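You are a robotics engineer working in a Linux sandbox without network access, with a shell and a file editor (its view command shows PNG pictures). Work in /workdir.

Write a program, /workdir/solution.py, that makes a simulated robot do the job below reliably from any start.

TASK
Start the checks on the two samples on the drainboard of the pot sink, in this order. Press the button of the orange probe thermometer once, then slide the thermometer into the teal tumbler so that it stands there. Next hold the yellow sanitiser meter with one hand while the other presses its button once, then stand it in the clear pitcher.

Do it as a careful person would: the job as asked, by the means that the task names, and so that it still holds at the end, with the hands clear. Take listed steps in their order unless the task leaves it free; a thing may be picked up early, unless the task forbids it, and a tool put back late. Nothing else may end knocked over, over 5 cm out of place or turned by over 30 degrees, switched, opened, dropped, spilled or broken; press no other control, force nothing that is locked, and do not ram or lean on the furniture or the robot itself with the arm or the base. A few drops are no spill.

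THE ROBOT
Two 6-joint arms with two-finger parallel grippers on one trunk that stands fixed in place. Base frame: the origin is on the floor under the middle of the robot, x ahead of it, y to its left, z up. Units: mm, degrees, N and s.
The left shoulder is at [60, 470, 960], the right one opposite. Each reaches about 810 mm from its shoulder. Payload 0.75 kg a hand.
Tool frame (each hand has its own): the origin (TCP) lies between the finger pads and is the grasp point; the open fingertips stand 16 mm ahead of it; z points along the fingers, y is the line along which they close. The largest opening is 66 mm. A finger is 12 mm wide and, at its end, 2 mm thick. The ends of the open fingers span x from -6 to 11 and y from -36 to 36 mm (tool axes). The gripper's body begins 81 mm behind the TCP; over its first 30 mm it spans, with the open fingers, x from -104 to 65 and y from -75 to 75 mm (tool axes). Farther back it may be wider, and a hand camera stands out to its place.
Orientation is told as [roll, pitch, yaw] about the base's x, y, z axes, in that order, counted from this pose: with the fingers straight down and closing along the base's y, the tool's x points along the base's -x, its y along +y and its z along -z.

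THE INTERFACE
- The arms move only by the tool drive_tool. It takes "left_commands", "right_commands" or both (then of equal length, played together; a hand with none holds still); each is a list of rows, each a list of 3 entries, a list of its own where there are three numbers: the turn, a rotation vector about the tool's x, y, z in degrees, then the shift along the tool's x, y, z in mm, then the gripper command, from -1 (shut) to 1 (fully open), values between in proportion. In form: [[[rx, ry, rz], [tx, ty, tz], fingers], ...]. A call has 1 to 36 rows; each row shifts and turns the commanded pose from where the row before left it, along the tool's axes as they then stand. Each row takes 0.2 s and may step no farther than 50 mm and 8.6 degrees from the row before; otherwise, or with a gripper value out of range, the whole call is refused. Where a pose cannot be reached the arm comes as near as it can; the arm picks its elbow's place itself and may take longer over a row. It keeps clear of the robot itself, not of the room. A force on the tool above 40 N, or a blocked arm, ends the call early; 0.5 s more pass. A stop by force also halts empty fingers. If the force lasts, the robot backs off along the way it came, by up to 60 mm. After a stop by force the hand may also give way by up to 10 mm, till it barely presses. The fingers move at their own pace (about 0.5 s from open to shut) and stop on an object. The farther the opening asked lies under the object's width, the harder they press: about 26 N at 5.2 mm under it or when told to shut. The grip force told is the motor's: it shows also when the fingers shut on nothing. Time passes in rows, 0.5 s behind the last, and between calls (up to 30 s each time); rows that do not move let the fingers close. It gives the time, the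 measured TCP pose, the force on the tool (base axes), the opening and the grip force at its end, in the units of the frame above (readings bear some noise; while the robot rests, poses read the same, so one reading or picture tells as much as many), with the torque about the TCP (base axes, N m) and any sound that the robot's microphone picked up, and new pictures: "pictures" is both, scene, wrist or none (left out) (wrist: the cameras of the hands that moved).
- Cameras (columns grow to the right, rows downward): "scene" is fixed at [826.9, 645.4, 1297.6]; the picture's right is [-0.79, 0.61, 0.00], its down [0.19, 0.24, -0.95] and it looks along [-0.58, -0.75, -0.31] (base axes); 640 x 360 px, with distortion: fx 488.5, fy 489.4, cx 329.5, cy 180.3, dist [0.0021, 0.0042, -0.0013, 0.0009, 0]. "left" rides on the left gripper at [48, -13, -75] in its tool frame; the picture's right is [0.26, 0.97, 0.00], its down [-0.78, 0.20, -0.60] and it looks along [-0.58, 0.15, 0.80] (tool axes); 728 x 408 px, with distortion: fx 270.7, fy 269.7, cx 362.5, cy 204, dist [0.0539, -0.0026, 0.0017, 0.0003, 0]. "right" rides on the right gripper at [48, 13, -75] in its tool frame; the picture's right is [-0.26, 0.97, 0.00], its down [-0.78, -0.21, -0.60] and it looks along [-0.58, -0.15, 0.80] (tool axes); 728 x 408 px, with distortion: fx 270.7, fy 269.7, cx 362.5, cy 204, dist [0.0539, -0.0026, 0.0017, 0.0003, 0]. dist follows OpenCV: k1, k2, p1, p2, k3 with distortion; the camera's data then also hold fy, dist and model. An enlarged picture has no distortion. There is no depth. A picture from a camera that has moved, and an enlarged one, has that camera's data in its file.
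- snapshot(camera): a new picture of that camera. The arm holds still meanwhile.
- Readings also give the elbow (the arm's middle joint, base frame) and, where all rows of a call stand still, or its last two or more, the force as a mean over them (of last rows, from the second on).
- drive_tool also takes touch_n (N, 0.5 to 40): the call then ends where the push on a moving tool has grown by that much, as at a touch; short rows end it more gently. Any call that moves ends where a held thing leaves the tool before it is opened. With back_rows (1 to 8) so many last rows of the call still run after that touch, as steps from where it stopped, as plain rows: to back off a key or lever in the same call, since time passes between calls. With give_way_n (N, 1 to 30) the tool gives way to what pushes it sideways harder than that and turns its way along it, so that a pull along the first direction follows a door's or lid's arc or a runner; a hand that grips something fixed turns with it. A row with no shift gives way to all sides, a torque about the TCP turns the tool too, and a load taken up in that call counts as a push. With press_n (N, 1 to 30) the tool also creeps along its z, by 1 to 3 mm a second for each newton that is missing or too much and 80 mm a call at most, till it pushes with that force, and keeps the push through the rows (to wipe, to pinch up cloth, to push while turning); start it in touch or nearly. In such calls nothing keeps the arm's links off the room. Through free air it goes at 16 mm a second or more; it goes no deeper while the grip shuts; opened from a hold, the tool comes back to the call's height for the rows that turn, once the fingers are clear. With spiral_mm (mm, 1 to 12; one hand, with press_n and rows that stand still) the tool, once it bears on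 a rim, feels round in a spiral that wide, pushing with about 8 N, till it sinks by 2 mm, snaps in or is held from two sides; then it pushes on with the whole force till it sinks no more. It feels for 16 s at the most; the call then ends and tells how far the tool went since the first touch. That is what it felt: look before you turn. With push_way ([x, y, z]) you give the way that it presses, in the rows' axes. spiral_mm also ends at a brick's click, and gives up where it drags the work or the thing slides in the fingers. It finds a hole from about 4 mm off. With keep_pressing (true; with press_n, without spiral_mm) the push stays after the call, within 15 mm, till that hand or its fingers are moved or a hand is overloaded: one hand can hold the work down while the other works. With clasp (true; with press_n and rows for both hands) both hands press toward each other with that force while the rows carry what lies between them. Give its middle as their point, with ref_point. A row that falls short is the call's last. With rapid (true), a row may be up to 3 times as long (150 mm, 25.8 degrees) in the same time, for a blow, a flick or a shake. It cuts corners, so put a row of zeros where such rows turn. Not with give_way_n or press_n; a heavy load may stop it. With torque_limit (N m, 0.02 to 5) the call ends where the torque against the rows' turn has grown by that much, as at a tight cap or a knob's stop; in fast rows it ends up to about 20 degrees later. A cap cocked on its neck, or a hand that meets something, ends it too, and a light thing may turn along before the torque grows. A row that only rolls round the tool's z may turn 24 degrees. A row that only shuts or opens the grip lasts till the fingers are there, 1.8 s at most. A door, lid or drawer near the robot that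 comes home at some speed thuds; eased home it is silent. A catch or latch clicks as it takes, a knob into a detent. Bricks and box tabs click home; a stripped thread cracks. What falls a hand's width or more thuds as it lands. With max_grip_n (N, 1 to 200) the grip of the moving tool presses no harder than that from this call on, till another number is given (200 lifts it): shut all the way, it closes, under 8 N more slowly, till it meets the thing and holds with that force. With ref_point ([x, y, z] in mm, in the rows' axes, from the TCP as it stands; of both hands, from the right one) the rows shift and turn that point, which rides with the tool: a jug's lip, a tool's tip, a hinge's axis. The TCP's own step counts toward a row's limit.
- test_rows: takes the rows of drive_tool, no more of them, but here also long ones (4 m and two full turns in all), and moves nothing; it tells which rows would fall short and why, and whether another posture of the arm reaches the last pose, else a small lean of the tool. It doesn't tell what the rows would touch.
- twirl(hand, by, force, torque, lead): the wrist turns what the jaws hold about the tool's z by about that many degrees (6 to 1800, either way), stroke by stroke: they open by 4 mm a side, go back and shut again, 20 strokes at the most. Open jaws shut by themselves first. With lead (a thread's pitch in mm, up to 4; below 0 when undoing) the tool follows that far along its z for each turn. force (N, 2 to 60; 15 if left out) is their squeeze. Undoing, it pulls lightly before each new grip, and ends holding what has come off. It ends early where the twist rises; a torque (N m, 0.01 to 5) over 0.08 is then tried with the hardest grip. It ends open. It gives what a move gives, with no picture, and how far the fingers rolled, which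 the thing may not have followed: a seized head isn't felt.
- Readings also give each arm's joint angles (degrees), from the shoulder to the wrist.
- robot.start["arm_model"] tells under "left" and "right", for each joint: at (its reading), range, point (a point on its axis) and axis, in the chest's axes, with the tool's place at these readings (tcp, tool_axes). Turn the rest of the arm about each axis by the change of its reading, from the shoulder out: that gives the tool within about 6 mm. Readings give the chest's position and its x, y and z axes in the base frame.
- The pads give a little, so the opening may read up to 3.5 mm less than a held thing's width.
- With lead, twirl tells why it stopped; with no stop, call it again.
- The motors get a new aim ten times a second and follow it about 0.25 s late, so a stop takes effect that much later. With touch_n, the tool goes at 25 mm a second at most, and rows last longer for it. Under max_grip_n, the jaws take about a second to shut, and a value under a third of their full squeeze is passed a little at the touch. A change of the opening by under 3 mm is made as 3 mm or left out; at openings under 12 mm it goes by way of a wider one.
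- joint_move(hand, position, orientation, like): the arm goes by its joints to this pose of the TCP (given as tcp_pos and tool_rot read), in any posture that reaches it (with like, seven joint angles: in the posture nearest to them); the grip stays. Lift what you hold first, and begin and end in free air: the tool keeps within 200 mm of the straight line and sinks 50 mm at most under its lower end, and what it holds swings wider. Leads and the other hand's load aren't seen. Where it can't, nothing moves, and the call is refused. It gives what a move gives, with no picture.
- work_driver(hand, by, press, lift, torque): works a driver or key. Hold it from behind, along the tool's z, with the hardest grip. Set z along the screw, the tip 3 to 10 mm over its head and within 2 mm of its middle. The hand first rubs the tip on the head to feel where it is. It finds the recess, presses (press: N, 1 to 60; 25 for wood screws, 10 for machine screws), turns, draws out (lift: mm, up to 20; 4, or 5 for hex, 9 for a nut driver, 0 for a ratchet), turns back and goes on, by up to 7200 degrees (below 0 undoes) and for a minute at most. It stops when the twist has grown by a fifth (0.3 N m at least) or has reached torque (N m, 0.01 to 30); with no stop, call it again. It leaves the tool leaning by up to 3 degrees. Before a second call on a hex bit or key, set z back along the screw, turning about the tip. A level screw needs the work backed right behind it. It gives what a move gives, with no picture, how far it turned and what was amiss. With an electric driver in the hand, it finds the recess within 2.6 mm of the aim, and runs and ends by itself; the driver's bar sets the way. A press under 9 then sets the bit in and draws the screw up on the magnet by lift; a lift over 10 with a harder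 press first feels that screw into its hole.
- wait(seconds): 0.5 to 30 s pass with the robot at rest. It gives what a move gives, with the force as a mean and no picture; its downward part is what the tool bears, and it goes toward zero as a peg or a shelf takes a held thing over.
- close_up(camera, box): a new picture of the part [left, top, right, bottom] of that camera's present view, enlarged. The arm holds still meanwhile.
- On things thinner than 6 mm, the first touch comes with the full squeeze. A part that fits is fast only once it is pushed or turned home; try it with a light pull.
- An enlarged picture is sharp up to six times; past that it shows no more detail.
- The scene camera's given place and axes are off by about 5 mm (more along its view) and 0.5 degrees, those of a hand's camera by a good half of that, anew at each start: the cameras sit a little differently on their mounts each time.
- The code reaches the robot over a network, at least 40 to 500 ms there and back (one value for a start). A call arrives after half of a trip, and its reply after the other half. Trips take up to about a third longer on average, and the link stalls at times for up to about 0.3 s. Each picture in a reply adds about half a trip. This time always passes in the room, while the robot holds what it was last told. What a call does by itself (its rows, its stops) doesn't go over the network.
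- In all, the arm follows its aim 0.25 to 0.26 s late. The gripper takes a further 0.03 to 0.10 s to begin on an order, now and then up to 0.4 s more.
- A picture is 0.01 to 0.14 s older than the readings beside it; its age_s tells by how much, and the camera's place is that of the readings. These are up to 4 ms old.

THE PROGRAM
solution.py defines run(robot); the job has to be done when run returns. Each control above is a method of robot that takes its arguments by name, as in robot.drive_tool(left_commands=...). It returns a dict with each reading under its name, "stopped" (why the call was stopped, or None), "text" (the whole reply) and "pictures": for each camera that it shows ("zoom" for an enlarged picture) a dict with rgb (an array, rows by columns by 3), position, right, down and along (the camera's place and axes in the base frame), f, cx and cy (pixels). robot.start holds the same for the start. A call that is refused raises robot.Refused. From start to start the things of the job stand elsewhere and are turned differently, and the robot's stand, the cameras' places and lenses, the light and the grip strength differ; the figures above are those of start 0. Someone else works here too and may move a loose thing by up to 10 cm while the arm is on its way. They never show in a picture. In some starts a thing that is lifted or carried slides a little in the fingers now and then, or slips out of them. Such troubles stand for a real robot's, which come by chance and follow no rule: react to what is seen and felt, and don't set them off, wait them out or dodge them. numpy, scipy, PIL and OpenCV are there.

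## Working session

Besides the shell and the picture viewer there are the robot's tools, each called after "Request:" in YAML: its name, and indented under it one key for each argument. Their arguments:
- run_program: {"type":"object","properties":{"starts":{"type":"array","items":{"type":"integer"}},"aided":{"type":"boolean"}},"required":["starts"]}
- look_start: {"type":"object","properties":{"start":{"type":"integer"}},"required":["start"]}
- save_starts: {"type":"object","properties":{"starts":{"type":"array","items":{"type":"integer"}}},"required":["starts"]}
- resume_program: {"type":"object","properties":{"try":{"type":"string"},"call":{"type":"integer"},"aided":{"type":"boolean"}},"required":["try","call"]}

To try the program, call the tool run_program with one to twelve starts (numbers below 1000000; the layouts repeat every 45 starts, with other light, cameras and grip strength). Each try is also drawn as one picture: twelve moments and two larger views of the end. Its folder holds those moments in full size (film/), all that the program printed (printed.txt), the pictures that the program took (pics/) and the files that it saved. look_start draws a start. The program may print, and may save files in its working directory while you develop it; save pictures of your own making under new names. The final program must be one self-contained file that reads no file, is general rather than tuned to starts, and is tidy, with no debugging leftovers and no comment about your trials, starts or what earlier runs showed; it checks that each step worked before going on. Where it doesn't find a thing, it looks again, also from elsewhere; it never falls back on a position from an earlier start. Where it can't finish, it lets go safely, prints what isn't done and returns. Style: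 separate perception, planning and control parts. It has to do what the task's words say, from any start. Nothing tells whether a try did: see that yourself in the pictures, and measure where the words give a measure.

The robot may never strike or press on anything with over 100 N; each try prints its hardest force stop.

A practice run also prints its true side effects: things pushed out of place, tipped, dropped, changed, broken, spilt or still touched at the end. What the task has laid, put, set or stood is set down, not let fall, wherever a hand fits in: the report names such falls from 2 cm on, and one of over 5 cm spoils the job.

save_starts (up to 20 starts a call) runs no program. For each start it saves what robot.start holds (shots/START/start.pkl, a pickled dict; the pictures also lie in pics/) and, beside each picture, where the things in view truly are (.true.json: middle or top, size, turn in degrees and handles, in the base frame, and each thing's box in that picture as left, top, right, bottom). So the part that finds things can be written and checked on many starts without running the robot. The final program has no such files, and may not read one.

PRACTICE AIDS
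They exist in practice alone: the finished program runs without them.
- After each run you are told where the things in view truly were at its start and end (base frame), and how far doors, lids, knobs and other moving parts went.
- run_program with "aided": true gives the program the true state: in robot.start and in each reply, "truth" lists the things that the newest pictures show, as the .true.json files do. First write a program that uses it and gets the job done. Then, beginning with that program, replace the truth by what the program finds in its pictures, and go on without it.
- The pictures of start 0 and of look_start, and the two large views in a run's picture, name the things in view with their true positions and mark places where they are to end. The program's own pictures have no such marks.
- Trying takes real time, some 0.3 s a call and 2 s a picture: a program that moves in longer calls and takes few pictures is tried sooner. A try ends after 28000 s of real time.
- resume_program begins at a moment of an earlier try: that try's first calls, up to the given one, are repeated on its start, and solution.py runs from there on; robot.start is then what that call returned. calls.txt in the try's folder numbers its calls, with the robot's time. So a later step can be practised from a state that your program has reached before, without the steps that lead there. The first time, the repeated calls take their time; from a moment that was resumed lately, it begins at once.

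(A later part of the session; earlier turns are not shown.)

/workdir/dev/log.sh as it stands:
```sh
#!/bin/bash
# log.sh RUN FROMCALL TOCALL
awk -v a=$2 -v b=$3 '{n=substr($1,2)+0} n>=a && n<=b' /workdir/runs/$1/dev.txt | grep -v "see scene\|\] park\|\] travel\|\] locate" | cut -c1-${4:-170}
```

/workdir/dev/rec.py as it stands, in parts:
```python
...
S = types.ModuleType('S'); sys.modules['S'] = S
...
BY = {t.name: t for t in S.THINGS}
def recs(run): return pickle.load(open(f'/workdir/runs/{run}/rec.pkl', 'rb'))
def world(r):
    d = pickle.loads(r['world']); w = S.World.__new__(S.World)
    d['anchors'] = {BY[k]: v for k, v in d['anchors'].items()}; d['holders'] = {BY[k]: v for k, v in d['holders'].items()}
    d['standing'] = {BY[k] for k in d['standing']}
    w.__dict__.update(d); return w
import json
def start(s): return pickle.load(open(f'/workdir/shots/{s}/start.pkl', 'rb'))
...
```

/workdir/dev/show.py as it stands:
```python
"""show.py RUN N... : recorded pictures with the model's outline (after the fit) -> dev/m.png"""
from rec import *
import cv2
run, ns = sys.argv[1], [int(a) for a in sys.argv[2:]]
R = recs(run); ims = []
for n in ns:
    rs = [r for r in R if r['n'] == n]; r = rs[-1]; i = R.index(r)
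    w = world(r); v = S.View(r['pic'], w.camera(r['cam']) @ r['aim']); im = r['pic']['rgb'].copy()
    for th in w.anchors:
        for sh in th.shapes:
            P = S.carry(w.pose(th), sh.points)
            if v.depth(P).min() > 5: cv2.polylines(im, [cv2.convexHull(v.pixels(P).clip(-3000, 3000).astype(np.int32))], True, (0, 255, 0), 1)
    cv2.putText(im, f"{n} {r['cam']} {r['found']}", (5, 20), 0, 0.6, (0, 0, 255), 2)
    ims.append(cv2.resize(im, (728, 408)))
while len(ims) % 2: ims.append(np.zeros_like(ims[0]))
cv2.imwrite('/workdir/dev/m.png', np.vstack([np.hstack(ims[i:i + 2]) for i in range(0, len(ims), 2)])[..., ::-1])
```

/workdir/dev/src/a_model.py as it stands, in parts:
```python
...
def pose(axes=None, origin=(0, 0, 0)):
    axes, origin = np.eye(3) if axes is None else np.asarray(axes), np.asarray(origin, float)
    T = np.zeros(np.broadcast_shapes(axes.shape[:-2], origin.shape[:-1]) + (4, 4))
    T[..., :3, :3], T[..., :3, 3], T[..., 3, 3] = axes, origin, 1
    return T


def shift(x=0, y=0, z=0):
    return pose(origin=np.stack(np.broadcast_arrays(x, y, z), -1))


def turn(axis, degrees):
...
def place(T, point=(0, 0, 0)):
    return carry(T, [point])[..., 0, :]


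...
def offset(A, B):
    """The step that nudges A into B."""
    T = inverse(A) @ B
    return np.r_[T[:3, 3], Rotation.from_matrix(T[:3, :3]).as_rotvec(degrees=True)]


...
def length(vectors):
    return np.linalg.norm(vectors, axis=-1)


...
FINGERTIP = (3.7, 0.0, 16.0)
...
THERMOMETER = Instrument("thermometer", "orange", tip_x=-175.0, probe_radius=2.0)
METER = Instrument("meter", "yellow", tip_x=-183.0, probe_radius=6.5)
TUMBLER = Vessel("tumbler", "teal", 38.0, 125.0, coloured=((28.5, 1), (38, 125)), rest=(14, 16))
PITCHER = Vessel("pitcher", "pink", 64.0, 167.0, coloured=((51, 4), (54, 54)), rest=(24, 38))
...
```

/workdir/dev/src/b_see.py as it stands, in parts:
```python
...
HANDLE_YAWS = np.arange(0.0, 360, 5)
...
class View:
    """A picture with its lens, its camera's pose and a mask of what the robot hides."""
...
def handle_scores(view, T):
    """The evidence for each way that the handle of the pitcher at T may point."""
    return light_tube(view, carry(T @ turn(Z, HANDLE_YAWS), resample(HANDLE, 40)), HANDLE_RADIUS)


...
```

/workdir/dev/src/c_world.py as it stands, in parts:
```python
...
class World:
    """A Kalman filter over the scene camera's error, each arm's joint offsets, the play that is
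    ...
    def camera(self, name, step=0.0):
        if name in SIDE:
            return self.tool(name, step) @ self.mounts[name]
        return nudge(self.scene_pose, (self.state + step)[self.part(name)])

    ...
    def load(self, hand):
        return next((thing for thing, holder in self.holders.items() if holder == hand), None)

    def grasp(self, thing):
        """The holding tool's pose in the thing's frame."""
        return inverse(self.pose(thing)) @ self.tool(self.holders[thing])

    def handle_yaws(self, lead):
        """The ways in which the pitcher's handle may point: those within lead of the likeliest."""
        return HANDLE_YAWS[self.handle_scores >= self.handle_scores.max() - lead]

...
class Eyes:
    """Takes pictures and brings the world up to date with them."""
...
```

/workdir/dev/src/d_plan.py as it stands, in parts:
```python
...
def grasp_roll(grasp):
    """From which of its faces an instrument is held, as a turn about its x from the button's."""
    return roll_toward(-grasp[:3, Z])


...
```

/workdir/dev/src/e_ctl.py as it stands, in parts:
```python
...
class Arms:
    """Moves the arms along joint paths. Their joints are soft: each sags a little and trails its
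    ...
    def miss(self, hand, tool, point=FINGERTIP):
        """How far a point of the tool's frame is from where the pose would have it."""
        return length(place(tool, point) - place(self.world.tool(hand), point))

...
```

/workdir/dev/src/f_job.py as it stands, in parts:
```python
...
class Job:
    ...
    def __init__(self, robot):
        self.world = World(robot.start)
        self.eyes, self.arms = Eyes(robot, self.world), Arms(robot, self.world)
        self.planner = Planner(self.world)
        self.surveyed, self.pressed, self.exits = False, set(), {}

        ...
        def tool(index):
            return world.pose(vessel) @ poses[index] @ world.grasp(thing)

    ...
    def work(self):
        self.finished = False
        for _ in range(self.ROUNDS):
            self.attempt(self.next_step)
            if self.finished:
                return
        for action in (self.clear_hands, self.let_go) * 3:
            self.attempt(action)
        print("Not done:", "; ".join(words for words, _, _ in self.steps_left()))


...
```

```bash
cd /workdir/dev; cat > debug.py <<'EOF'


# ---- development logging (never part of the final program) ----
import pickle as _pk, time as _tm, traceback as _tb, os as _os
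np.set_printoptions(precision=1, suppress=True, linewidth=200)
_LOG = open("dev.txt", "w"); _REC = []; _TRUE = {}; _ST = {"clock": 0, "n": 0}
def _p(*a): print(f"[{_ST['n']} {_ST['clock']:.0f}]", *a, file=_LOG, flush=True)
def _truth(ts):
    T = {t['name']: t for t in ts}
    for th, n, k in ((THERMOMETER, 'probe thermometer', 57.5), (METER, 'sanitiser meter', 61.5)):
        if n in T and n + ' on key' in T:
            c, key = np.array(T[n]['centre'], float), np.array(T[n + ' on key']['centre'], float)
            _TRUE[th] = ('key', key, c, _ST['n'])
    if 'tumbler' in T: _TRUE[TUMBLER] = ('v', np.array(T['tumbler']['centre'][:2]), 0, _ST['n'])
    if 'pitcher' in T:
        y = T['pitcher']['yaw']; _TRUE[PITCHER] = ('v', place(shift(*T['pitcher']['centre']) @ turn(Z, y), (-32, 0, 0))[:2], y, _ST['n'])
class _Robot:
    def __init__(s, r): s.r = r; s.start = r.start; s.Refused = r.Refused; _truth(r.start.get('truth', []))
    def __getattr__(s, name):
        def call(**kw):
            o = getattr(s.r, name)(**kw); _ST['n'] += 1; _ST['clock'] = o.get('clock', _ST['clock'])
            if o.get('pictures'): _truth(o.get('truth') or []); _ST['pic'] = o['pictures']; _ST['truth'] = o.get('truth')
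            if name == 'drive_tool':
                h = 'left' if 'left_commands' in kw else 'right'; q = np.delete(o[h + '_joint angles'], 2)
                _p('  drive', h[0], len(kw[h + '_commands']), np.array(o[h + '_tcp_pos']), 'q', q.round().astype(int), 'F', round(float(length(np.array(o[h + '_force'])))), 'w', o[h + '_gripper_width'], o.get('heard') or '', o['stopped'] or '', [k for k in o if 'reach' in k] or '')
            return o
        return call
def _wrap(cls, name, show=None):
    f = getattr(cls, name)
    def g(self, *a, **k):
        args = [getattr(x, 'name', x) for x in a if isinstance(x, (str, Instrument, Vessel))]
        if not show: _p(name, *args)
        try: r = f(self, *a, **k)
        except Trouble as e:
            if not getattr(e, 'shown', 0): _p('TROUBLE', e); e.shown = 1
            raise
        if show: show(self, r, *a, **k)
        return r
    setattr(cls, name, g)
for _n in ('survey', 'locate', 'travel', 'park', 'pick_up', 'press', 'stand', 'drag', 'lay_down', 'next_step', 'turn_over', 'unload'):
    if hasattr(Job, _n): _wrap(Job, _n)
def _desc(G):
    r = grasp_roll(G); G = turn(X, -r) @ G; z = G[:3, 2]; tip = place(G, FINGERTIP)
    return f"tip{tip} b{np.degrees(np.arctan2(-z[0], -z[2])):.0f} s{np.degrees(np.arcsin(G[2, 1])):.0f} w{np.degrees(np.arcsin(G[0, 1])):.0f} {'A' if G[0, 0] > 0 else 'B'}{int(r) or ''}"
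_wrap(Planner, 'choose', lambda s, r, *a: _p('  choose', r[1], f'{r[0]:.1f}', _desc(r[2][2]) if r[1] else ''))
_wrap(Arms, 'settle', lambda s, r, h, T, within=2, point=FINGERTIP: _p('  settled', f'{s.miss(h, T, point):.1f}', offset(T, s.world.tool(h))))
_wrap(Arms, 'glide', lambda *a, **k: 0)
_obs = World.observe
def _observe(s, cam, th, si, check_only=False):
    d = offset(s.pose(th), si.pose); r = _obs(s, cam, th, si, check_only); _ST['obs'] += f" (q{si.quality:.2f} d{d.round().astype(int)} {'ok' if r else 'NO'})"; return r
World.observe = _observe
def _plain(w):
    d = dict(w.__dict__)
    for k in ('anchors', 'holders'): d[k] = {t.name: v for t, v in d[k].items()}
    for k, v in d.items():
        if isinstance(v, set): d[k] = [t.name for t in v]
    return _pk.dumps(d)
_fnd = Eyes._find
def _find(s, cam, view, th, *a, **k):
    w = s.world; _ST['obs'] = ''; before = _plain(w)
    r = _fnd(s, cam, view, th, *a, **k); e = ''
    _REC.append(dict(n=_ST['n'], cam=cam, thing=th.name, world=before, after=_plain(w), pic=next(iter(_ST['pic'].values())), truth=_ST['truth'], found=r))
    if th in _TRUE and th in w.anchors and _TRUE[th][3] == _ST['n']:
        t = _TRUE[th]; T = w.pose(th)
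        e = f"err {place(T, (35, 0, 18)) - t[1]} {place(T, (-57.5 if th is THERMOMETER else -61.5, 0, 0)) - t[2]}" if t[0] == 'key' else f"err {place(T)[:2] - t[1]}"
        if th is PITCHER: e += f" yaw {t[2]}"
    if th is PITCHER and r: y = w.handle_yaws(0.3); e += f" handle {HANDLE_YAWS[w.handle_scores.argmax()]} ({w.handle_scores.max():.1f}) n{len(y)}"
    if w.holders.get(th): e += ' held ' + _desc(w.grasp(th))
    _p('  see', cam, th.name, r, _ST['obs'], e); return r
Eyes._find = _find
_DRV = []; _drv = Arms._drive
def _drive(s, hand, aims, *a, **k):
    w = s.world; e = dict(hand=hand, aim0=s.aims[hand].copy(), q0=w.readings[hand].copy(), aims=np.array(aims), load=bool(w.load(hand)), ok=False); _DRV.append(e)
    try: r = _drv(s, hand, aims, *a, **k); e['ok'] = True; return r
    finally: e['q1'] = w.readings[hand].copy(); e['n'] = _ST['n']
Arms._drive = _drive
_run = run
def run(robot):
    t0 = _tm.process_time()
    try: _run(_Robot(robot))
    except Exception: _p(_tb.format_exc()); raise
    finally: _pk.dump(_REC, open('rec.pkl', 'wb')); _pk.dump(_DRV, open('drv.pkl', 'wb')); _p('cpu', round(_tm.process_time() - t0))
EOF
python3 - <<'EOF'
import re
s=open('rec.py').read()
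s=s.replace("""def world(r):
    d = pickle.loads(r['world']); w""","""def world(r, key='world'):
    d = pickle.loads(r[key]); w""")
s=s.replace("""    d['standing'] = {BY[k] for k in d['standing']}
""","""    d.setdefault('doubted', [])
    for k in list(d):
        if isinstance(d[k], list): d[k] = {BY[n] for n in d[k]}
""")
open('rec.py','w').write(s)
s=open('show.py').read()
s=s.replace("w = world(r); v = S.View(r['pic'], w.camera(r['cam']) @ r['aim'])","w = world(r, 'after'); v = S.View(r['pic'], w.camera(r['cam']))")
open('show.py','w').write(s)
s=open('src/f_job.py').read()
s=s.replace("self.surveyed, self.pressed, self.exits = False, set(), {}","self.surveyed, self.finished, self.pressed, self.exits = False, False, set(), {}").replace("        self.finished = False\n        for _ in range(self.ROUNDS)","        for _ in range(self.ROUNDS)")
open('src/f_job.py','w').write(s)
EOF
./build.sh debug; cat src/b_see.py
```

```text
1872 solution.py
# ======================================================================================
# Perception
# ======================================================================================

SEARCH_AREA = np.array([(180.0, -620.0), (820.0, 520.0)])
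HANDLE_YAWS = np.arange(0.0, 360, 5)
COLOUR_LEVEL = {"orange": 35.0, "yellow": 35.0, "teal": 10.0, "pink": 2.2}


class View:
    """A picture with its lens, its camera's pose and a mask of what the robot hides."""

    def __init__(self, picture, camera_pose):
        self.rgb, self.pose = picture["rgb"], camera_pose
        self.focal = np.array([picture["f"], picture.get("fy", picture["f"])])
        self.centre = np.array([picture["cx"], picture["cy"]])
        self.distortion = np.array(picture.get("dist", np.zeros(5)), float)
        self.size = np.array(self.rgb.shape[1::-1])
        self.hidden = np.zeros(self.rgb.shape[:2], np.uint8)
        self._colours = {}

    def depth(self, points):
        return (points - place(self.pose)) @ self.pose[:3, Z]

    def scale(self, point):
        """Pixels per mm at a point."""
        return self.focal[0] / max(self.depth(point), 20.0)

    def pixels(self, points):
        local = (points - place(self.pose)) @ self.pose[:3, :3]
        depth = np.maximum(local[..., Z], 1.0)
        x, y = local[..., X] / depth, local[..., Y] / depth
        k1, k2, p1, p2, _ = self.distortion
        r2 = np.minimum(x * x + y * y, 4.0)
        radial = 1 + k1 * r2 + k2 * r2 * r2
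        return np.stack([x * radial + 2 * p1 * x * y + p2 * (r2 + 2 * x * x),
                         y * radial + 2 * p2 * x * y + p1 * (r2 + 2 * y * y)], -1) * self.focal + self.centre

    def rays(self, pixels):
        plain = (np.asarray(pixels, float).reshape(-1, 1, 2) - self.centre) / self.focal
        plain = cv2.undistortPoints(plain, np.eye(3), self.distortion).reshape(-1, 2)
        return np.c_[plain, np.ones(len(plain))] @ self.pose[:3, :3].T

    def on_level(self, pixels, z):
        """Where the rays through the pixels meet the height z (far off if they never do)."""
        rays, origin = self.rays(pixels), place(self.pose)
        return origin + rays * ((z - origin[Z]) / np.minimum(rays[:, Z], -1e-3))[:, None]

    def sample(self, image, pixels):
        flat = np.asarray(pixels, np.float32).reshape(-1, 2)
        padded = np.resize(flat, (len(flat) // 1000 + 1, 1000, 2))
        values = cv2.remap(image, padded, None, cv2.INTER_LINEAR, borderMode=cv2.BORDER_REPLICATE)
        return values.ravel()[:len(flat)].reshape(np.shape(pixels)[:-1])

    def shows(self, pixels):
        framed = ((pixels > 2) & (pixels < self.size - 3)).all(-1)
        return framed & (self.sample(self.hidden, pixels) == 0)

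    def paint(self, mask, points, value=1):
        corners = np.clip(self.pixels(points), -4000, 4000).astype(np.float32)
        cv2.fillConvexPoly(mask, np.round(cv2.convexHull(corners) * 8).astype(np.int32), value, shift=3)

    def hide_hull(self, points):
        if self.depth(points).max() > 10:
            self.paint(self.hidden, points)

    def hide_balls(self, centres, radii):
        rim = ring(1, 0, count=12) @ self.pose[:3, :3].T
        for centre, radius in zip(centres, radii):
            if self.depth(centre) > radius:
                self.hide_hull(centre + rim * radius)

    @cached_property
    def balanced(self):
        """The picture with its colour cast taken out; the steel around is taken as grey."""
        image = cv2.GaussianBlur(self.rgb.astype(np.float32), (0, 0), 0.8)
        some = image[::4, ::4].reshape(-1, 3)
        tint = some / (some.mean(1, keepdims=True) + 1e-3)
        greyish = (some.mean(1) > 50) & (some.max(1) < 248) & (abs(tint - 1).max(1) < 0.2)
        return image / np.median(tint[greyish], 0) if greyish.sum() > 50 else image

    @cached_property
    def lightness(self):
        return np.log(self.balanced.max(2) + 20)

    def colour(self, name):
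        """How strong a colour is at each pixel, and a mask of the pixels that have it."""
        if name not in self._colours:
            image = cv2.GaussianBlur(self.balanced, (0, 0), 1.2) if name == "pink" else self.balanced
            r, g, b = cv2.split(image)
            if name == "orange":
                strength = r - g
                member = (strength > 0.25 * r) & (abs(g - b) < 0.6 * strength)
            elif name == "yellow":
                strength = np.minimum(r, 1.15 * g) - b
                member = (strength > 0.3 * g) & (r > 0.9 * g) & (g - b > r - g)
            elif name == "teal":
                strength = np.minimum(g - r, 0.3 * g)
                member = (strength > 0.15 * g) & (b > r + 0.3 * strength) & (b < g + 0.4 * strength)
            else:
                tint = 100 * np.minimum((r + b) / 2 - g, 2.5 * (b - g)) / (g + 20)
                member = (tint < 20) & (r < 1.45 * g) & (g > 45)
                strength = np.clip(tint, 0, 5) * member
            self._colours[name] = strength, (member & (strength > COLOUR_LEVEL[name])).astype(np.uint8)
        return self._colours[name]


@dataclass
class Sighting:
    """A thing's pose as one picture shows it; the covariance is in the thing's own axes."""
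    pose: np.ndarray
    covariance: np.ndarray
    quality: float


# --- Fitting a model's outlines to the edges in a picture ---

def outline(view, thing, T):
    """Model points on the thing's colour edges, and normals that point out of the colour."""
    images = [view.pixels(carry(T, s.points)).astype(np.float32) for s in thing.shapes]
    orders = [cv2.convexHull(image, returnPoints=False).ravel() for image in images]
    hulls = [image[order] for image, order in zip(images, orders)]
    face_shown = place(inverse(T), place(view.pose))[Z] > BODY[Z] + 5
    points, normals = [], []
    for index, (shape, order, hull) in enumerate(zip(thing.shapes, orders, hulls)):
        if shape.colour == 0 or (shape.colour < 0 and not face_shown):
            continue
        sides = np.roll(hull, -1, 0) - hull
        ends = np.cumsum(length(sides) + 1e-6)
        along = np.linspace(0, ends[-1], shape.samples, endpoint=False)
        side = np.searchsorted(ends, along, side="right")
        share = (1 - (ends[side] - along) / (length(sides[side]) + 1e-6))[:, None]
        pixels = hull[side] + share * sides[side]
        keep = np.ones(len(pixels), bool)
        for other, other_hull in enumerate(hulls):
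            if other != index:
                inside = np.array([cv2.pointPolygonTest(other_hull, (float(u), float(v)), True)
                                   for u, v in pixels])
                keep &= inside > 2.5 if other == 0 else inside < -1.5
        corners = shape.points[order]
        points.append((corners[side] * (1 - share) + np.roll(corners, -1, 0)[side] * share)[keep])
        normal = sides[side][:, ::-1] * (1, -1) * shape.colour
        normals.append((normal / (length(normal)[:, None] + 1e-6))[keep])
    return np.concatenate(points), np.concatenate(normals)


def find_edges(view, image, pixels, normals, reach):
    """The place and size of the steepest fall of the image along each normal, within reach."""
    steps = np.arange(-np.ceil(reach) - 1.5, np.ceil(reach) + 1.6, 0.5)
    values = view.sample(image, pixels[:, None] + steps[:, None] * normals[:, None])
    fall, steps = values[:, :-6] - values[:, 6:], steps[3:-3]
    best = np.clip((fall * (1 - 0.3 * (steps / steps[-1]) ** 2)).argmax(1), 1, len(steps) - 2)
    before, peak, after = (fall[np.arange(len(fall)), best + k] for k in (-1, 0, 1))
    fraction = np.clip((before - after) / np.minimum(before - 2 * peak + after, -1e-6), -2, 2) / 4
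    return pixels + (steps[best] + fraction)[:, None] * normals, peak


def robust_step(misses, slopes, tolerance, prior_miss, prior_spread):
    """One reweighted least-squares step, and the information matrix that goes with it."""
    weights = 1 / (1 + (misses / tolerance) ** 2) / (3 * max(tolerance, 0.5)) ** 2
    information = slopes.T * weights @ slopes + np.diag(1 / prior_spread ** 2)
    pull = slopes.T @ (weights * misses) + prior_miss / prior_spread ** 2
    return -np.linalg.solve(information, pull), information


def overlap(view, thing, T):
    """How well the model's coloured area and the picture's agree, from 0 to 1."""
    member = view.colour(thing.colour)[1] > 0
    model = np.zeros_like(view.hidden)
    view.paint(model, carry(T, thing.shapes[0].points))
    margin = 2 * int(5 * view.scale(place(T))) + 3
    near = cv2.dilate(model, np.ones((margin, margin), np.uint8)) > 0
    if place(inverse(T), place(view.pose))[Z] > BODY[Z]:
        for shape in thing.shapes:
            if shape.colour < 0:
                view.paint(model, carry(T, shape.points), 0)
    known = near & (member | (view.hidden == 0))
    return (known & member & (model > 0)).sum() / max((known & (member | (model > 0))).sum(), 1)


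def fit_pose(view, thing, start, spread):
    """Refine a pose, known to within spread, on the picture's colour edges."""
    strength, member = view.colour(thing.colour)
    T, scale = start, view.scale(place(start))
    blur = 2.0 if thing is PITCHER else 1.0
    for reach in (10, 7, 4, 3, 2, 2):
        points, normals = outline(view, thing, T)
        pixels = view.pixels(carry(T, points))
        shown = view.shows(pixels) & view.shows(pixels + 2 * normals)
        if shown.sum() < 25:
            return None
        points, normals, pixels = points[shown], normals[shown], pixels[shown]
        edges, fall = find_edges(view, strength, pixels, normals, max(3, blur * reach * scale))
        good = fall > max(0.25 * np.percentile(fall, 80), 0.2 * COLOUR_LEVEL[thing.colour])
        good &= view.shows(edges + 2 * normals)
        if good.sum() < 20:
            return None
        tolerance = blur * max(0.5, reach * scale / 5)

        def misses(step):
            return ((view.pixels(carry(nudge(T, step), points[good])) - edges[good]) * normals[good]).sum(1)

        for _ in range(2):
            step, information = robust_step(misses(np.zeros(6)), jacobian(misses, 6), tolerance,
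                                            offset(start, T), spread)
            T = nudge(T, step)
    support = (abs(misses(np.zeros(6))) < 2.5 * tolerance).sum() / len(points)
    return Sighting(T, np.linalg.inv(information) + model_doubt(view, thing, T),
                    support * overlap(view, thing, T))


def model_doubt(view, thing, T):
    """The part of a fit's covariance that comes from the model and not from the pixels."""
    sight = place(inverse(T), place(view.pose))
    range_share, across, angle = {PITCHER: (0.06, 2.5, 8.0), TUMBLER: (0.02, 1.0, 2.5)}.get(
        thing, (0.008, 0.5, 1.2))
    pixel = 1 / view.scale(place(T))
    covariance = np.diag(np.repeat([np.hypot(across, pixel / 2), np.hypot(angle, pixel)], 3) ** 2)
    covariance[:3, :3] += np.outer(sight, sight) * (range_share ** 2 + (0.012 * pixel) ** 2)
    return covariance


def fit_camera_shift(view, hand):
    """How far a hand's camera sits off its given mount, from the outline of the open fingers.
    The view's pose is that mount in the tool frame."""
    lines = finger_outlines(hand)
    share = np.linspace(0.12, 0.88, 8)[:, None, None, None]
    points = (lines[:, :-1] + share * np.diff(lines, axis=1)).reshape(-1, 3)
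    ahead = (lines[:, :-1] + (share + 0.02) * np.diff(lines, axis=1)).reshape(-1, 3)
    normals = (view.pixels(ahead) - view.pixels(points))[:, ::-1] * (1, -1)
    normals /= length(normals)[:, None]
    moved = np.zeros(3)
    for reach in (24, 16, 10, 6, 3, 3):
        edges, fall = find_edges(view, -view.lightness, view.pixels(points - moved), normals, reach)
        good = fall > 0.25

        def misses(step):
            return ((view.pixels(points[good] - moved - step) - edges[good]) * normals[good]).sum(1)

        for _ in range(3):
            moved = moved + robust_step(misses(np.zeros(3)), jacobian(misses, 3), reach / 5,
                                        moved, np.full(3, 20.0))[0]
    return moved, (abs(misses(np.zeros(3))) < 1).sum() / len(points)


# --- Searching ---

def coloured_at(view, thing, poses, points):
    """For each pose, the share of the model points that show the thing's colour; a hidden
    point counts half."""
    pixels = view.pixels(carry(poses, points))
    framed = ((pixels > 0) & (pixels < view.size - 1)).all(-1)
    member = view.sample(view.colour(thing.colour)[1], pixels) * framed
    return np.where((member == 0) & ~view.shows(pixels), 0.5, member).mean(-1)


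def likeness(view, thing, poses, pixels):
    """A quick score for each pose: does the model explain these coloured pixels, and no more?"""
    if isinstance(thing, Vessel):
        (low_radius, low), (high_radius, high) = thing.coloured
        levels = np.linspace(low, high, 5)
        radii = np.linspace(low_radius, high_radius, 5)
        spots = np.array([view.on_level(pixels, BOARD_Z + z)[:, :2] for z in levels])
        apart = length(spots - place(poses)[:, None, None, :2])
        explained = (apart < radii[:, None] + 3).any(1).mean(-1)
        points = np.concatenate([ring(0.8 * r, z, count=8) for r, z in zip(radii, levels)])
        return explained + coloured_at(view, thing, poses, points)
    back = inverse(poses)
    origin = place(back, place(view.pose))[:, None]
    rays = view.rays(pixels) @ np.swapaxes(back[:, :3, :3], 1, 2) + 1e-9
    ends = np.stack([(-BODY - origin) / rays, (BODY - origin) / rays])
    explained = (ends.min(0).max(-1) < ends.max(0).min(-1)).mean(-1)
    plain = [(x, y, 9) for x in (-52, -42, -8, 4, 16, 53) for y in (-11, 0, 11)]
    patches = [(DISPLAY_X + x, y, 12) for x in (-5, 5) for y in (-9, 9)] + [KEY_TOP, (35, 0, 17)] * 2
    patched = np.where(origin[:, 0, Z] > BODY[Z] + 5, 1 - coloured_at(view, thing, poses, patches), 0.4)
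    return explained + coloured_at(view, thing, poses, plain) + 0.5 * patched


def coloured_pixels(view, thing, around, radius):
    """A sample of the clearly coloured pixels whose rays pass near a point."""
    strength, member = view.colour(thing.colour)
    pixels = np.argwhere(member)[:, ::-1]
    if len(pixels) < 20:
        return None
    pixels = pixels[::len(pixels) // 3000 + 1]
    rays = view.rays(pixels)
    pixels = pixels[length(np.cross(rays / length(rays)[:, None], around - place(view.pose))) < radius]
    if len(pixels) < 20:
        return None
    values = strength[pixels[:, 1], pixels[:, 0]]
    pixels = pixels[values > 0.45 * np.percentile(values, 90)]
    return pixels[np.linspace(0, len(pixels) - 1, 90).astype(int)]


def best_fit(view, thing, poses, spread, tries=3):
    """Fit from the most promising of the given poses and return the best sighting, if any."""
    pixels = coloured_pixels(view, thing, place(poses).mean(0), 100)
    if pixels is None:
        return None
    scores, sightings = likeness(view, thing, poses, pixels), []
    probes = np.array([(-60, 0, 0), (60, 0, 0), (0, 0, 25)]) * isinstance(thing, Instrument)
    for _ in range(tries):
        start = poses[scores.argmax()]
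        sightings.append(fit_pose(view, thing, start, spread))
        if sightings[-1] and sightings[-1].quality > 0.8:
            break
        scores[length(carry(poses, probes) - carry(start, probes)).max(-1) < 20] = -1
    best = max(filter(None, sightings), key=lambda s: s.quality, default=None)
    return best if best and best.quality > (0.3 if thing is PITCHER else 0.45) else None


def resting_poses(thing, point):
    """Poses in which a thing may rest on the board near a point."""
    if isinstance(thing, Vessel):
        x, y = grid(range(-48, 49, 6), range(-48, 49, 6))
        return shift(point[X] + x, point[Y] + y, BOARD_Z)
    yaw, x, y = grid(range(0, 360, 10), range(-48, 49, 8), range(-16, 17, 8))
    return shift(point[X], point[Y], BOARD_Z + BODY[Z]) @ turn(Z, yaw) @ shift(x, y)


def find_on_board(view, thing):
    """Search the whole picture for a thing that rests on the board."""
    count, _, stats, centres = cv2.connectedComponentsWithStats(view.colour(thing.colour)[1])
    height = np.mean([z for _, z in thing.coloured]) if isinstance(thing, Vessel) else 16
    spread = np.array([30, 30, 20, 5, 5, 20 if isinstance(thing, Instrument) else 1], float)
    seeds, best = [], None
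    for blob in 1 + np.argsort(-stats[1:, cv2.CC_STAT_AREA])[:12]:
        point = view.on_level(centres[blob], BOARD_Z + height)[0]
        area = stats[blob, cv2.CC_STAT_AREA] / view.scale(point) ** 2
        in_area = ((point[:2] > SEARCH_AREA[0]) & (point[:2] < SEARCH_AREA[1])).all()
        if not in_area or not 400 < area < 30000 or any(length(point - s) < 45 for s in seeds):
            continue
        seeds.append(point)
        found = best_fit(view, thing, resting_poses(thing, point), spread)
        if found and (best is None or found.quality > best.quality):
            best = found
        if len(seeds) == 4 or (best and best.quality > 0.75):
            break
    return best


# --- Colourless things: the board's rims and the pitcher's handle ---

def tube_edge(view, lines, radius, contrast):
    """For each line of points, how clearly the picture grows darker at the outline on the left
    of a tube along it: from -1 to 1, and zero where the tube is hidden or seen end-on."""
    sight, along = lines - place(view.pose), np.gradient(lines, axis=-2)
    left = np.cross(along, sight) / (length(along) * length(sight))[..., None]
    weights = length(left)
    left /= weights[..., None] + 1e-9
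    pixels = view.pixels(lines + radius * left)
    step = view.pixels(lines + (radius + 2.5) * left) - pixels
    step *= np.maximum(1.5 / (length(step) + 1e-6), 1)[..., None]
    fall = view.sample(view.lightness, pixels - step) - view.sample(view.lightness, pixels + step)
    return (np.tanh(fall / contrast) * weights * view.shows(pixels) * (view.depth(lines) > 50)).mean(-1)


def light_tube(view, lines, radius):
    """How clearly a tube that is lighter than its background runs along each line, or near it."""
    slips = np.c_[tuple(grid((-2, 2), (-2, 2), (0,)))] @ view.pose[:3, :3].T
    return np.max([tube_edge(view, lines + slip, radius, 0.04)
                   + tube_edge(view, lines[..., ::-1, :] + slip, radius, 0.04) for slip in slips], 0) / 2


def handle_scores(view, T):
    """The evidence for each way that the handle of the pitcher at T may point."""
    return light_tube(view, carry(T @ turn(Z, HANDLE_YAWS), resample(HANDLE, 40)), HANDLE_RADIUS)


def find_board(views, footprints):
    """The board's frame, from the outer sides of its rims and the sink's edge, which enclose
    the footprints of the things on it."""

    def evidence(frames, start, end, radius):
        lines = carry(frames, resample([start, end], 40))
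        return np.array([tube_edge(view, lines, radius, 0.15) for view in views])

    def fit(yaw):
        x, y, _ = carry(turn(Z, -yaw), footprints).T
        frames = turn(Z, yaw) @ shift(x.min() - np.arange(10, 200, 2), y.mean(), BOARD_Z)
        front = evidence(frames, (0, -280, RIM_HEIGHT), (0, 280, RIM_HEIGHT), RIM_RADIUS).sum(0)
        gaps = np.arange(4, max(BOARD_WIDTH + 20 - np.ptp(y), 40), 2)
        frames = frames[front.argmax()] @ shift(y=y.max() - y.mean() + gaps)
        sides = (evidence(frames, (20, 0, RIM_HEIGHT), (540, 0, RIM_HEIGHT), RIM_RADIUS)
                 + abs(evidence(frames, (80, -BOARD_WIDTH, 0), (480, -BOARD_WIDTH, 0), 0))).sum(0)
        return front.max() + sides.max(), frames[sides.argmax()]

    rough = max(np.arange(-60.0, 61, 2), key=lambda yaw: fit(yaw)[0])
    return max((fit(rough + more) for more in np.arange(-1.5, 1.6, 0.5)), key=lambda found: found[0])[1]
```

Request:
run_program:
  starts: [1,5,9,17]
  aided: true

```text
start 1: the program ran to its end; ended at 271 s after 154 calls; force stops 0; side effects: none; picture: runs/016_start1/film.png
truly, at the start (base frame, mm): probe thermometer on key middle [514.0, 250.0, 922.0], slid to -0.0 (shut 0.0, open 4.0); probe thermometer middle [554.0, 166.0, 904.0], turned 25.0 degrees; teal cup top [392.0, 332.0, 897.0], turned -180.0 degrees; sanitiser meter middle [423.0, 99.0, 904.0], turned 178.0 degrees; sanitiser meter on key middle [420.0, 3.0, 922.0], slid to -0.0 (shut 0.0, open 4.0); pitcher sink top [418.0, -120.0, 897.0], turned 9.0 degrees; pitcher middle [450.0, -115.0, 977.0], turned 9.0 degrees; tumbler middle [392.0, 332.0, 956.0], turned -180.0 degrees
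truly, at the end (base frame, mm): probe thermometer on key middle [393.0, 308.0, 1102.0], slid to -0.0 (shut 0.0, open 4.0); probe thermometer middle [393.0, 319.0, 1009.0], turned -178.0 degrees; teal cup top [392.0, 332.0, 897.0], turned -180.0 degrees; sanitiser meter middle [429.0, -114.0, 1004.0], turned -72.0 degrees; sanitiser meter on key middle [460.0, -104.0, 1097.0], slid to -0.0 (shut 0.0, open 4.0); tumbler middle [392.0, 332.0, 956.0], turned -180.0 degrees; pitcher middle [450.0, -115.0, 977.0], turned 9.0 degrees
truly, parts that move: probe thermometer on key slides from 0 (shut) to 4 (open) mm: -0 at the start, -0 to 4 on the way, -0 at the end; sanitiser meter on key slides from 0 (shut) to 4 (open) mm: -0 at the start, -0 to 2.5 on the way, -0 at the end

start 5: the program ran to its end; ended at 405 s after 200 calls; force stops 0; side effects: none; picture: runs/016_start5/film.png
truly, at the start (base frame, mm): probe thermometer on key middle [666.0, 177.0, 922.0], slid to -0.0 (shut 0.0, open 4.0); probe thermometer middle [585.0, 133.0, 904.0], turned -61.0 degrees; teal cup top [514.0, 294.0, 897.0], turned -5.0 degrees; sanitiser meter middle [401.0, 195.0, 904.0], turned 164.0 degrees; sanitiser meter on key middle [374.0, 102.0, 922.0], slid to -0.0 (shut 0.0, open 4.0); tumbler middle [514.0, 294.0, 956.0], turned -5.0 degrees; pitcher middle [587.0, -172.0, 977.0], turned -20.0 degrees
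truly, at the end (base frame, mm): probe thermometer on key middle [519.0, 271.0, 1103.0], slid to -0.0 (shut 0.0, open 4.0); probe thermometer middle [517.0, 281.0, 1009.0], turned -171.0 degrees; teal cup top [514.0, 294.0, 897.0], turned -5.0 degrees; sanitiser meter middle [568.0, -157.0, 1004.0], turned -75.0 degrees; sanitiser meter on key middle [599.0, -148.0, 1097.0], slid to -0.0 (shut 0.0, open 4.0); tumbler middle [514.0, 294.0, 956.0], turned -5.0 degrees; pitcher middle [587.0, -172.0, 977.0], turned -20.0 degrees
truly, parts that move: probe thermometer on key slides from 0 (shut) to 4 (open) mm: -0 at the start, -0 to 2.4 on the way, -0 at the end; sanitiser meter on key slides from 0 (shut) to 4 (open) mm: -0 at the start, -0 to 3.9 on the way, -0 at the end
Trouble: the left hand does not get to its place
Trouble: the left hand does not get to its place
Trouble: the left hand does not see the thermometer

start 9: the program ran to its end; ended at 364 s after 189 calls; force stops 0; side effects: none; picture: runs/016_start9/film.png
truly, at the start (base frame, mm): probe thermometer on key middle [593.0, -119.0, 922.0], slid to -0.0 (shut 0.0, open 4.0); probe thermometer middle [509.0, -79.0, 904.0], turned -115.0 degrees; teal cup top [446.0, 103.0, 897.0], turned 37.0 degrees; sanitiser meter middle [338.0, -58.0, 904.0], turned 180.0 degrees; sanitiser meter on key middle [338.0, -155.0, 922.0], slid to -0.0 (shut 0.0, open 4.0); pitcher sink top [347.0, -304.0, 897.0], turned -21.0 degrees; pitcher middle [377.0, -315.0, 977.0], turned -21.0 degrees; tumbler middle [446.0, 103.0, 956.0], turned 37.0 degrees
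truly, at the end (base frame, mm): probe thermometer on key middle [454.0, 126.0, 1103.0], slid to -0.0 (shut 0.0, open 4.0); probe thermometer middle [450.0, 115.0, 1009.0], turned -13.0 degrees; teal cup top [446.0, 103.0, 897.0], turned 37.0 degrees; sanitiser meter middle [348.0, -292.0, 1004.0], turned -1.0 degrees; sanitiser meter on key middle [350.0, -259.0, 1097.0], slid to -0.0 (shut 0.0, open 4.0); pitcher middle [377.0, -315.0, 977.0], turned -21.0 degrees; tumbler middle [446.0, 103.0, 956.0], turned 37.0 degrees
truly, parts that move: probe thermometer on key slides from 0 (shut) to 4 (open) mm: -0 at the start, -0 to 2.1 on the way, -0 at the end; sanitiser meter on key slides from 0 (shut) to 4 (open) mm: -0 at the start, -0 to 3.8 on the way, -0 at the end
Trouble: the right hand does not see the thermometer
Trouble: the right arm stopped: stopped in row 6 (right hand): the held thing left the tool; the commanded pose is now the measured one
Trouble: the right arm stopped: stopped in row 6 (right hand): the held thing left the tool; the commanded pose is now the measured one

start 17: the program ran to its end; ended at 400 s after 236 calls; force stops 4, the hardest at 40 N; side effects: none; picture: runs/016_start17/film.png
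truly, at the start (base frame, mm): probe thermometer on key middle [462.0, 302.0, 922.0], slid to -0.0 (shut 0.0, open 4.0); probe thermometer middle [460.0, 210.0, 904.0], turned -2.0 degrees; teal cup top [370.0, 276.0, 897.0], turned -90.0 degrees; sanitiser meter middle [380.0, 118.0, 904.0], turned 180.0 degrees; sanitiser meter on key middle [380.0, 21.0, 922.0], slid to -0.0 (shut 0.0, open 4.0); tumbler middle [370.0, 276.0, 956.0], turned -90.0 degrees; pitcher middle [357.0, -153.0, 977.0], turned 67.0 degrees
truly, at the end (base frame, mm): probe thermometer on key middle [394.0, 275.0, 1102.0], slid to -0.0 (shut 0.0, open 4.0); probe thermometer middle [383.0, 275.0, 1009.0], turned -91.0 degrees; teal cup top [370.0, 276.0, 897.0], turned -90.0 degrees; sanitiser meter middle [351.0, -172.0, 1004.0], turned -42.0 degrees; sanitiser meter on key middle [373.0, -148.0, 1097.0], slid to -0.0 (shut 0.0, open 4.0); tumbler middle [370.0, 276.0, 956.0], turned -90.0 degrees; pitcher middle [357.0, -153.0, 977.0], turned 67.0 degrees
truly, parts that move: probe thermometer on key slides from 0 (shut) to 4 (open) mm: -0 at the start, -0 to 3 on the way, -0 at the end; sanitiser meter on key slides from 0 (shut) to 4 (open) mm: -0 at the start, -0 to 3.5 on the way, -0 at the end
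Trouble: the left hand does not see the thermometer
Trouble: the left hand does not see the thermometer
Trouble: the left hand does not see the thermometer
Trouble: the right arm stopped: stopped in row 6 (right hand): the force on the tool passed its limit at 40 N (the readings are from after the stop); the commanded pose is now the measured one
Trouble: the right arm stopped: stopped in row 8 (right hand): the force on the tool passed its limit at 40 N (the readings are from after the stop); the commanded pose is now the measured one
Trouble: the right arm stopped: stopped in row 6 (right hand): the force on the tool passed its limit at 40 N (the readings are from after the stop); the commanded pose is now the measured one
Trouble: the right arm stopped: stopped in row 5 (right hand): the force on the tool passed its limit at 40 N (the readings are from after the stop); the commanded pose is now the measured one
Trouble: the right hand does not get to its place
```

```bash
cd /workdir/dev; grep -n "TROUBLE\|choose\|drag\|lay_down\|press\|stand\|pick_up\|cpu" ../runs/016_start5/dev.txt | cut -c1-130 | cut -d: -f2- | head -60
```

```text
[14 15] press thermometer
[14 15]   choose left 1.4 tip[34.7 -2.1 24.2] b-33 s42 w39 A
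[14 15]   choose left 1.4 tip[34.7 -2.1 24.2] b-33 s42 w39 A
[28 44] TROUBLE the left hand does not get to its place
[32 54] press thermometer
[32 54]   choose left 1.4 tip[37.  -2.7 26.1] b-33 s13 w57 B
[32 54]   choose left 1.4 tip[37.  -2.7 26.1] b-33 s13 w57 B
[43 74] TROUBLE the left hand does not get to its place
[47 84] press thermometer
[47 84]   choose left 1.4 tip[37.1 -2.6 26.1] b-25 s-13 w44 B
[47 84]   choose left 1.4 tip[37.1 -2.6 26.1] b-25 s-13 w44 B
[69 122] stand thermometer tumbler
[69 122]   choose left 0.7 tip[-110.    -1.    -3.9] b-21 s15 w-0 A
[69 122]   choose left 5.2 tip[-25.    0.   -1.1] b-50 s-8 w-0 B
[69 122] drag thermometer
[69 122]   choose left 0.7 tip[-110.    -1.    -3.9] b-21 s15 w-0 A
[72 132] TROUBLE the left hand does not see the thermometer
[75 142] stand thermometer tumbler
[75 142]   choose left 0.8 tip[-110.    -1.    -3.9] b-21 s-15 w0 B
[75 142]   choose left 5.2 tip[-25.    0.   -1.1] b-50 s-8 w-0 B
[75 142] drag thermometer
[75 142]   choose left 0.8 tip[-110.    -1.    -3.9] b-21 s-15 w0 B
[91 172]   choose left 0.5 tip[-110.    -1.    -3.9] b-0 s-15 w0 B
[91 172]   choose left 1.4 tip[-8.   0.  -5.7] b-0 s8 w0 A
[91 172] pick_up thermometer
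[91 172]   choose left 1.4 tip[-8.   0.  -5.7] b-0 s8 w0 A
[124 249] press meter
[124 249]   choose left 0.3 tip[-110.    0.   -4.] b20 s0 w0 B
[124 249]   choose left 3.3 tip[10.   0.  -2.6] b-40 s0 w-0 A
[124 249] pick_up meter
[124 249]   choose left 3.3 tip[10.   0.  -2.6] b-40 s0 w-0 A
[137 279]   choose right 0.7 tip[32.  -1.5 24.5] b29 s-26 w37 A
[158 316] stand meter pitcher
[158 316] lay_down meter
[166 327]   choose left 0.3 tip[-135.    0.   -4.] b-0 s0 w0 B
[166 327]   choose right 1.5 tip[10.   0.  -4.4] b20 s0 w0 A
[166 327] pick_up meter
[166 327]   choose right 1.5 tip[10.   0.  -4.4] b20 s0 w0 A
[200 404] cpu 22
```

View /workdir/runs/016_start5/film.png

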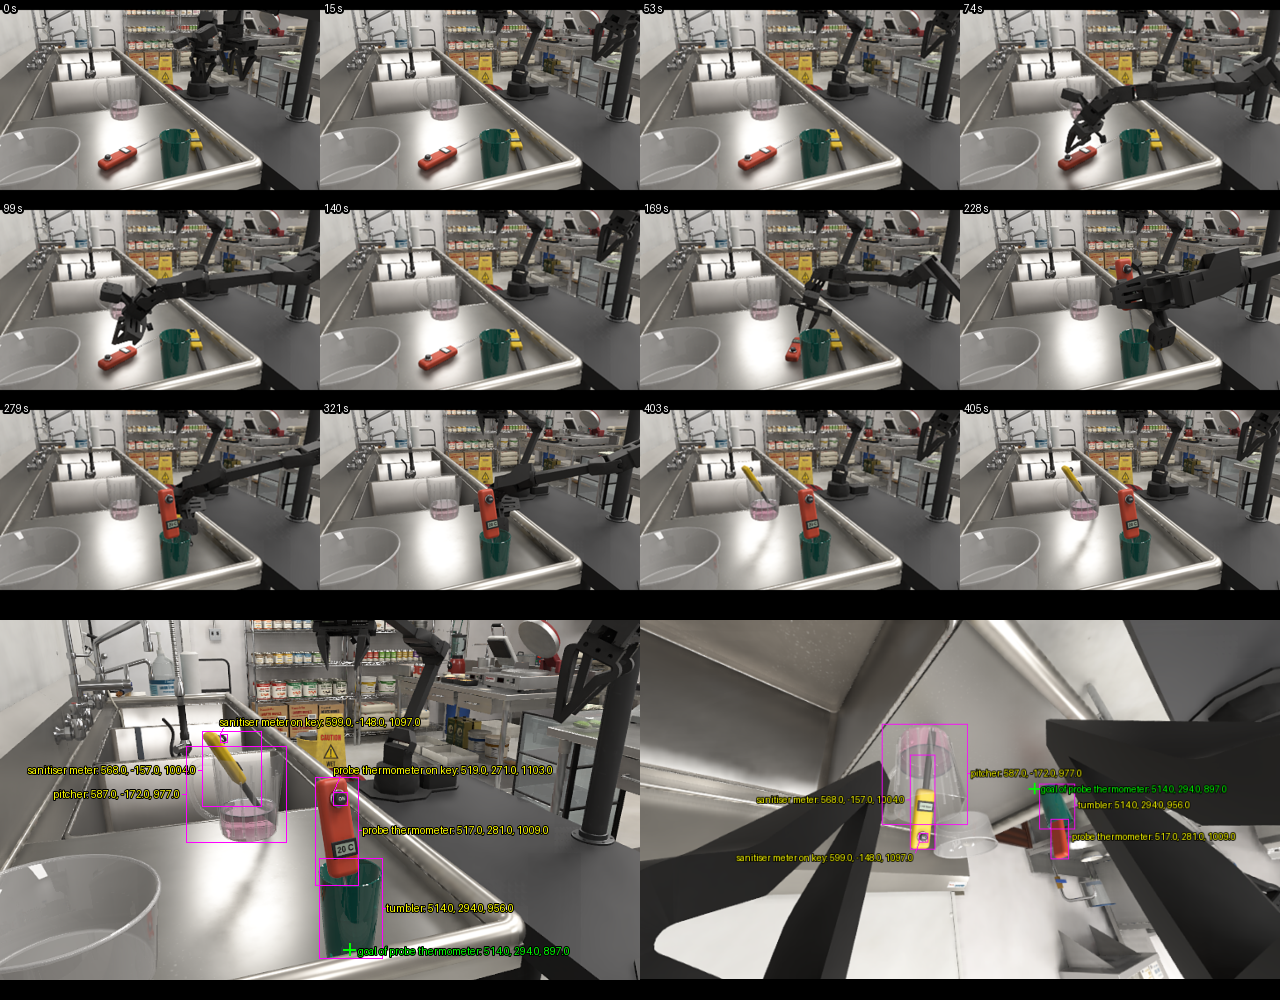

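```bash
cd /workdir/dev; ./log.sh 016_start5 15 28 150; echo; ./log.sh 016_start5 53 72 150 | head -40;  ./log.sh 016_start5 80 91 170
```

```text
[15 24]   drive l 2 [ 288.5  351.7 1211.3] q [ 15 -27  90  16  97 -35] F 10 w 0.0   
[16 30]   drive l 26 [ 632.6  179.5 1021.3] q [ 31  32  60 -17  46 -55] F 22 w 0.0   
[17 30]   see left thermometer True  (q0.96 d[-12  -2   1   0   0   0] ok) err [-2.  -8.7  0. ] [-2.  -9.3  0. ]
[18 32]   drive l 1 [ 626.2  170.6 1012.3] q [ 32  32  62 -17  46 -54] F 27 w 0.0   
[19 33]   drive l 2 [ 627.   175.2 1027.4] q [ 31  31  62 -17  46 -54] F 16 w 0.0   
[19 33]   settled 3.0 [ 2.5  0.1  1.6 -0.1  0.1 -0.1]
[20 35]   drive l 6 [632.3 171.5 975.1] q [ 31  34  66 -19  39 -52] F 7 w 0.0   
[21 36]   drive l 1 [631.  170.  970.2] q [ 31  34  67 -19  38 -52] F 20 w 0.0   
[22 37]   drive l 1 [630.4 169.4 973.3] q [ 31  34  66 -18  39 -53] F 8 w 0.0   
[23 38]   drive l 1 [631.2 170.7 981.8] q [ 31  34  66 -18  39 -52] F 9 w 0.0   
[23 38]   settled 1.2 [-0.2  0.5 -1.1  0.2 -0.   0. ]
[24 38]   see left thermometer True  (q0.83 d[0 1 1 0 0 0] ok) err [-2.5 -8.5  0. ] [-2.4 -9.2  0. ]
[25 41]   drive l 4 [654.7 166.8 950.8] q [ 30  40  60 -19  38 -53] F 21 w 0.0   
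[26 42]   drive l 1 [654.2 165.4 952.8] q [ 30  40  60 -18  39 -53] F 13 w 0.0   
[27 43]   drive l 1 [653.9 165.5 951.7] q [ 30  40  60 -18  39 -53] F 21 w 0.0   
[28 44]   drive l 1 [653.8 165.9 950. ] q [ 30  40  60 -18  38 -53] F 26 w 0.0   
[28 44] TROUBLE the left hand does not get to its place
[28 44] next_step

[53 98]   drive l 1 [641.7 184.9 976.9] q [26 34 65  3 38 16] F 7 w 0.0   
[54 99]   drive l 1 [640.8 184.6 978.8] q [25 34 65  4 39 15] F 9 w 0.0   
[54 99]   settled 4.6 [3.3 0.6 2.9 0.3 0.8 0.1]
[55 99]   see left thermometer True  (q0.92 d[ 0  3  3  4  4 -2] ok) err [-1.4 -8.3 -0. ] [-1.5 -8.9  0.1]
[56 101]   drive l 4 [662.  177.7 949.8] q [25 41 59  4 39 15] F 24 w 0.0   
[57 102]   drive l 1 [662.2 172.6 957.1] q [26 41 57  4 40 15] F 9 w 0.0   
[58 103]   drive l 1 [663.  178.1 950. ] q [25 41 59  4 39 15] F 16 w 0.0   
[59 104]   drive l 1 [661.2 175.2 952.4] q [25 41 58  4 40 15] F 8 w 0.0   
[59 104]   settled 5.9 [ 4.4  2.1  2.9 -0.1  0.9 -0.2]
[60 106]   drive l 1 [660.2 172.8 947.2] q [26 41 59  4 38 15] F 26 w 0.0   
[61 107]   drive l 1 [663.3 176.  949.1] q [25 41 59  5 38 14] F 5 w 0.0   
[62 108]   drive l 1 [663.2 172.1 949. ] q [26 41 59  4 37 15] F 24 w 0.0   
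[63 109]   drive l 1 [662.9 173.4 944.9] q [25 41 60  5 37 15] F 10 w 0.0   
[64 110]   drive l 1 [662.6 173.7 943.5] q [26 41 60  4 37 15] F 7 w 0.0 click  
[65 111]   drive l 2 [660.1 173.2 948.7] q [26 41 58  4 40 15] F 10 w 0.0   
[66 114]   drive l 12 [ 638.5  195.9 1024.7] q [25 32 61  3 46 16] F 9 w 0.0   
[66 114] next_step
[67 120]   drive l 25 [ 287.2  358.7 1215.1] q [ 16 -28  89  13  96 -30] F 13 w 0.0   
[68 122]   drive l 2 [ 286.1  359.1 1214.5] q [ 16 -28  90  13  97 -30] F 7 w 65.8   
[69 122] stand thermometer tumbler
[69 122]   choose left 0.7 tip[-110.    -1.    -3.9] b-21 s15 w-0 A
[69 122]   choose left 5.2 tip[-25.    0.   -1.1] b-50 s-8 w-0 B
[69 122] drag thermometer
[69 122]   choose left 0.7 tip[-110.    -1.    -3.9] b-21 s15 w-0 A
[70 125]   drive l 2 [ 285.8  359.4 1214.5] q [ 16 -28  90  13  97 -30] F 6 w 21.0   
[71 132]   drive l 32 [513.   98.1 993.7] q [ 46  34  57 -19  70 -96] F 24 w 21.0   
[72 132]   see left thermometer False  err [ 0.6 -9.3 -0. ] [-0.5 -7.9  0.1]
[72 132] TROUBLE the left hand does not see the thermometer
[72 132] next_step
[80 155]   drive l 1 [521.1 104.8 946.5] q [ 44  36  62 -19  63  85] F 12 w 21.1   
[81 156]   drive l 1 [521.3 101.6 950.5] q [ 44  36  62 -19  63  86] F 6 w 21.1   
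[81 156]   settled 2.4 [ 1.4 -1.9  0.6 -0.  -0.2 -0.1]
[82 156]   see left thermometer True  (q0.89 d[ 1  0 -1 -2 -1  0] ok) err [-0.2 -8.5  0. ] [-1.4 -6.9  0. ]
[82 156]   settled 2.5 [ 1.2 -2.3  0.1 -0.2 -0.1  0.2]
[83 158]   drive l 4 [536.8 103.6 915.5] q [ 43  40  62 -19  59  85] F 21 w 21.1   
[84 159]   drive l 1 [535.7 101.9 915.5] q [ 43  40  62 -19  60  85] F 7 w 21.1   
[85 160]   drive l 1 [534.8 102.3 915.4] q [ 43  40  62 -19  60  85] F 21 w 21.1   
[86 162]   drive l 1 [534.9 102.8 915.4] q [ 43  39  62 -19  59  86] F 25 w 21.1   
[86 162]   settled 2.8 [ 1.2  1.1  2.2 -0.1  0.3 -0.4]
[87 163]   drive l 2 [535.  103.5 915.6] q [ 43  39  62 -18  59  86] F 3 w 3.3   
[88 167]   drive l 16 [460.   49.8 914.6] q [ 55  46  50 -27  79 125] F 27 w 3.3   
[89 169]   drive l 2 [460.2  49.1 915.3] q [ 55  46  50 -27  79 125] F 14 w 21.1   
[90 172]   drive l 10 [441.6  43.3 993.1] q [ 57  46  36 -26  94 120] F 32 w 21.3   
[91 172]   see left thermometer True  (q0.84 d[ 0  1 -2  0  0  0] ok) err [-2.3 -6.3 -0. ] [-1.8 -6.7 -0. ]
[91 172]   choose left 0.5 tip[-110.    -1.    -3.9] b-0 s-15 w0 B
[91 172]   choose left 1.4 tip[-8.   0.  -5.7] b-0 s8 w0 A
[91 172] pick_up thermometer
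[91 172]   choose left 1.4 tip[-8.   0.  -5.7] b-0 s8 w0 A
```

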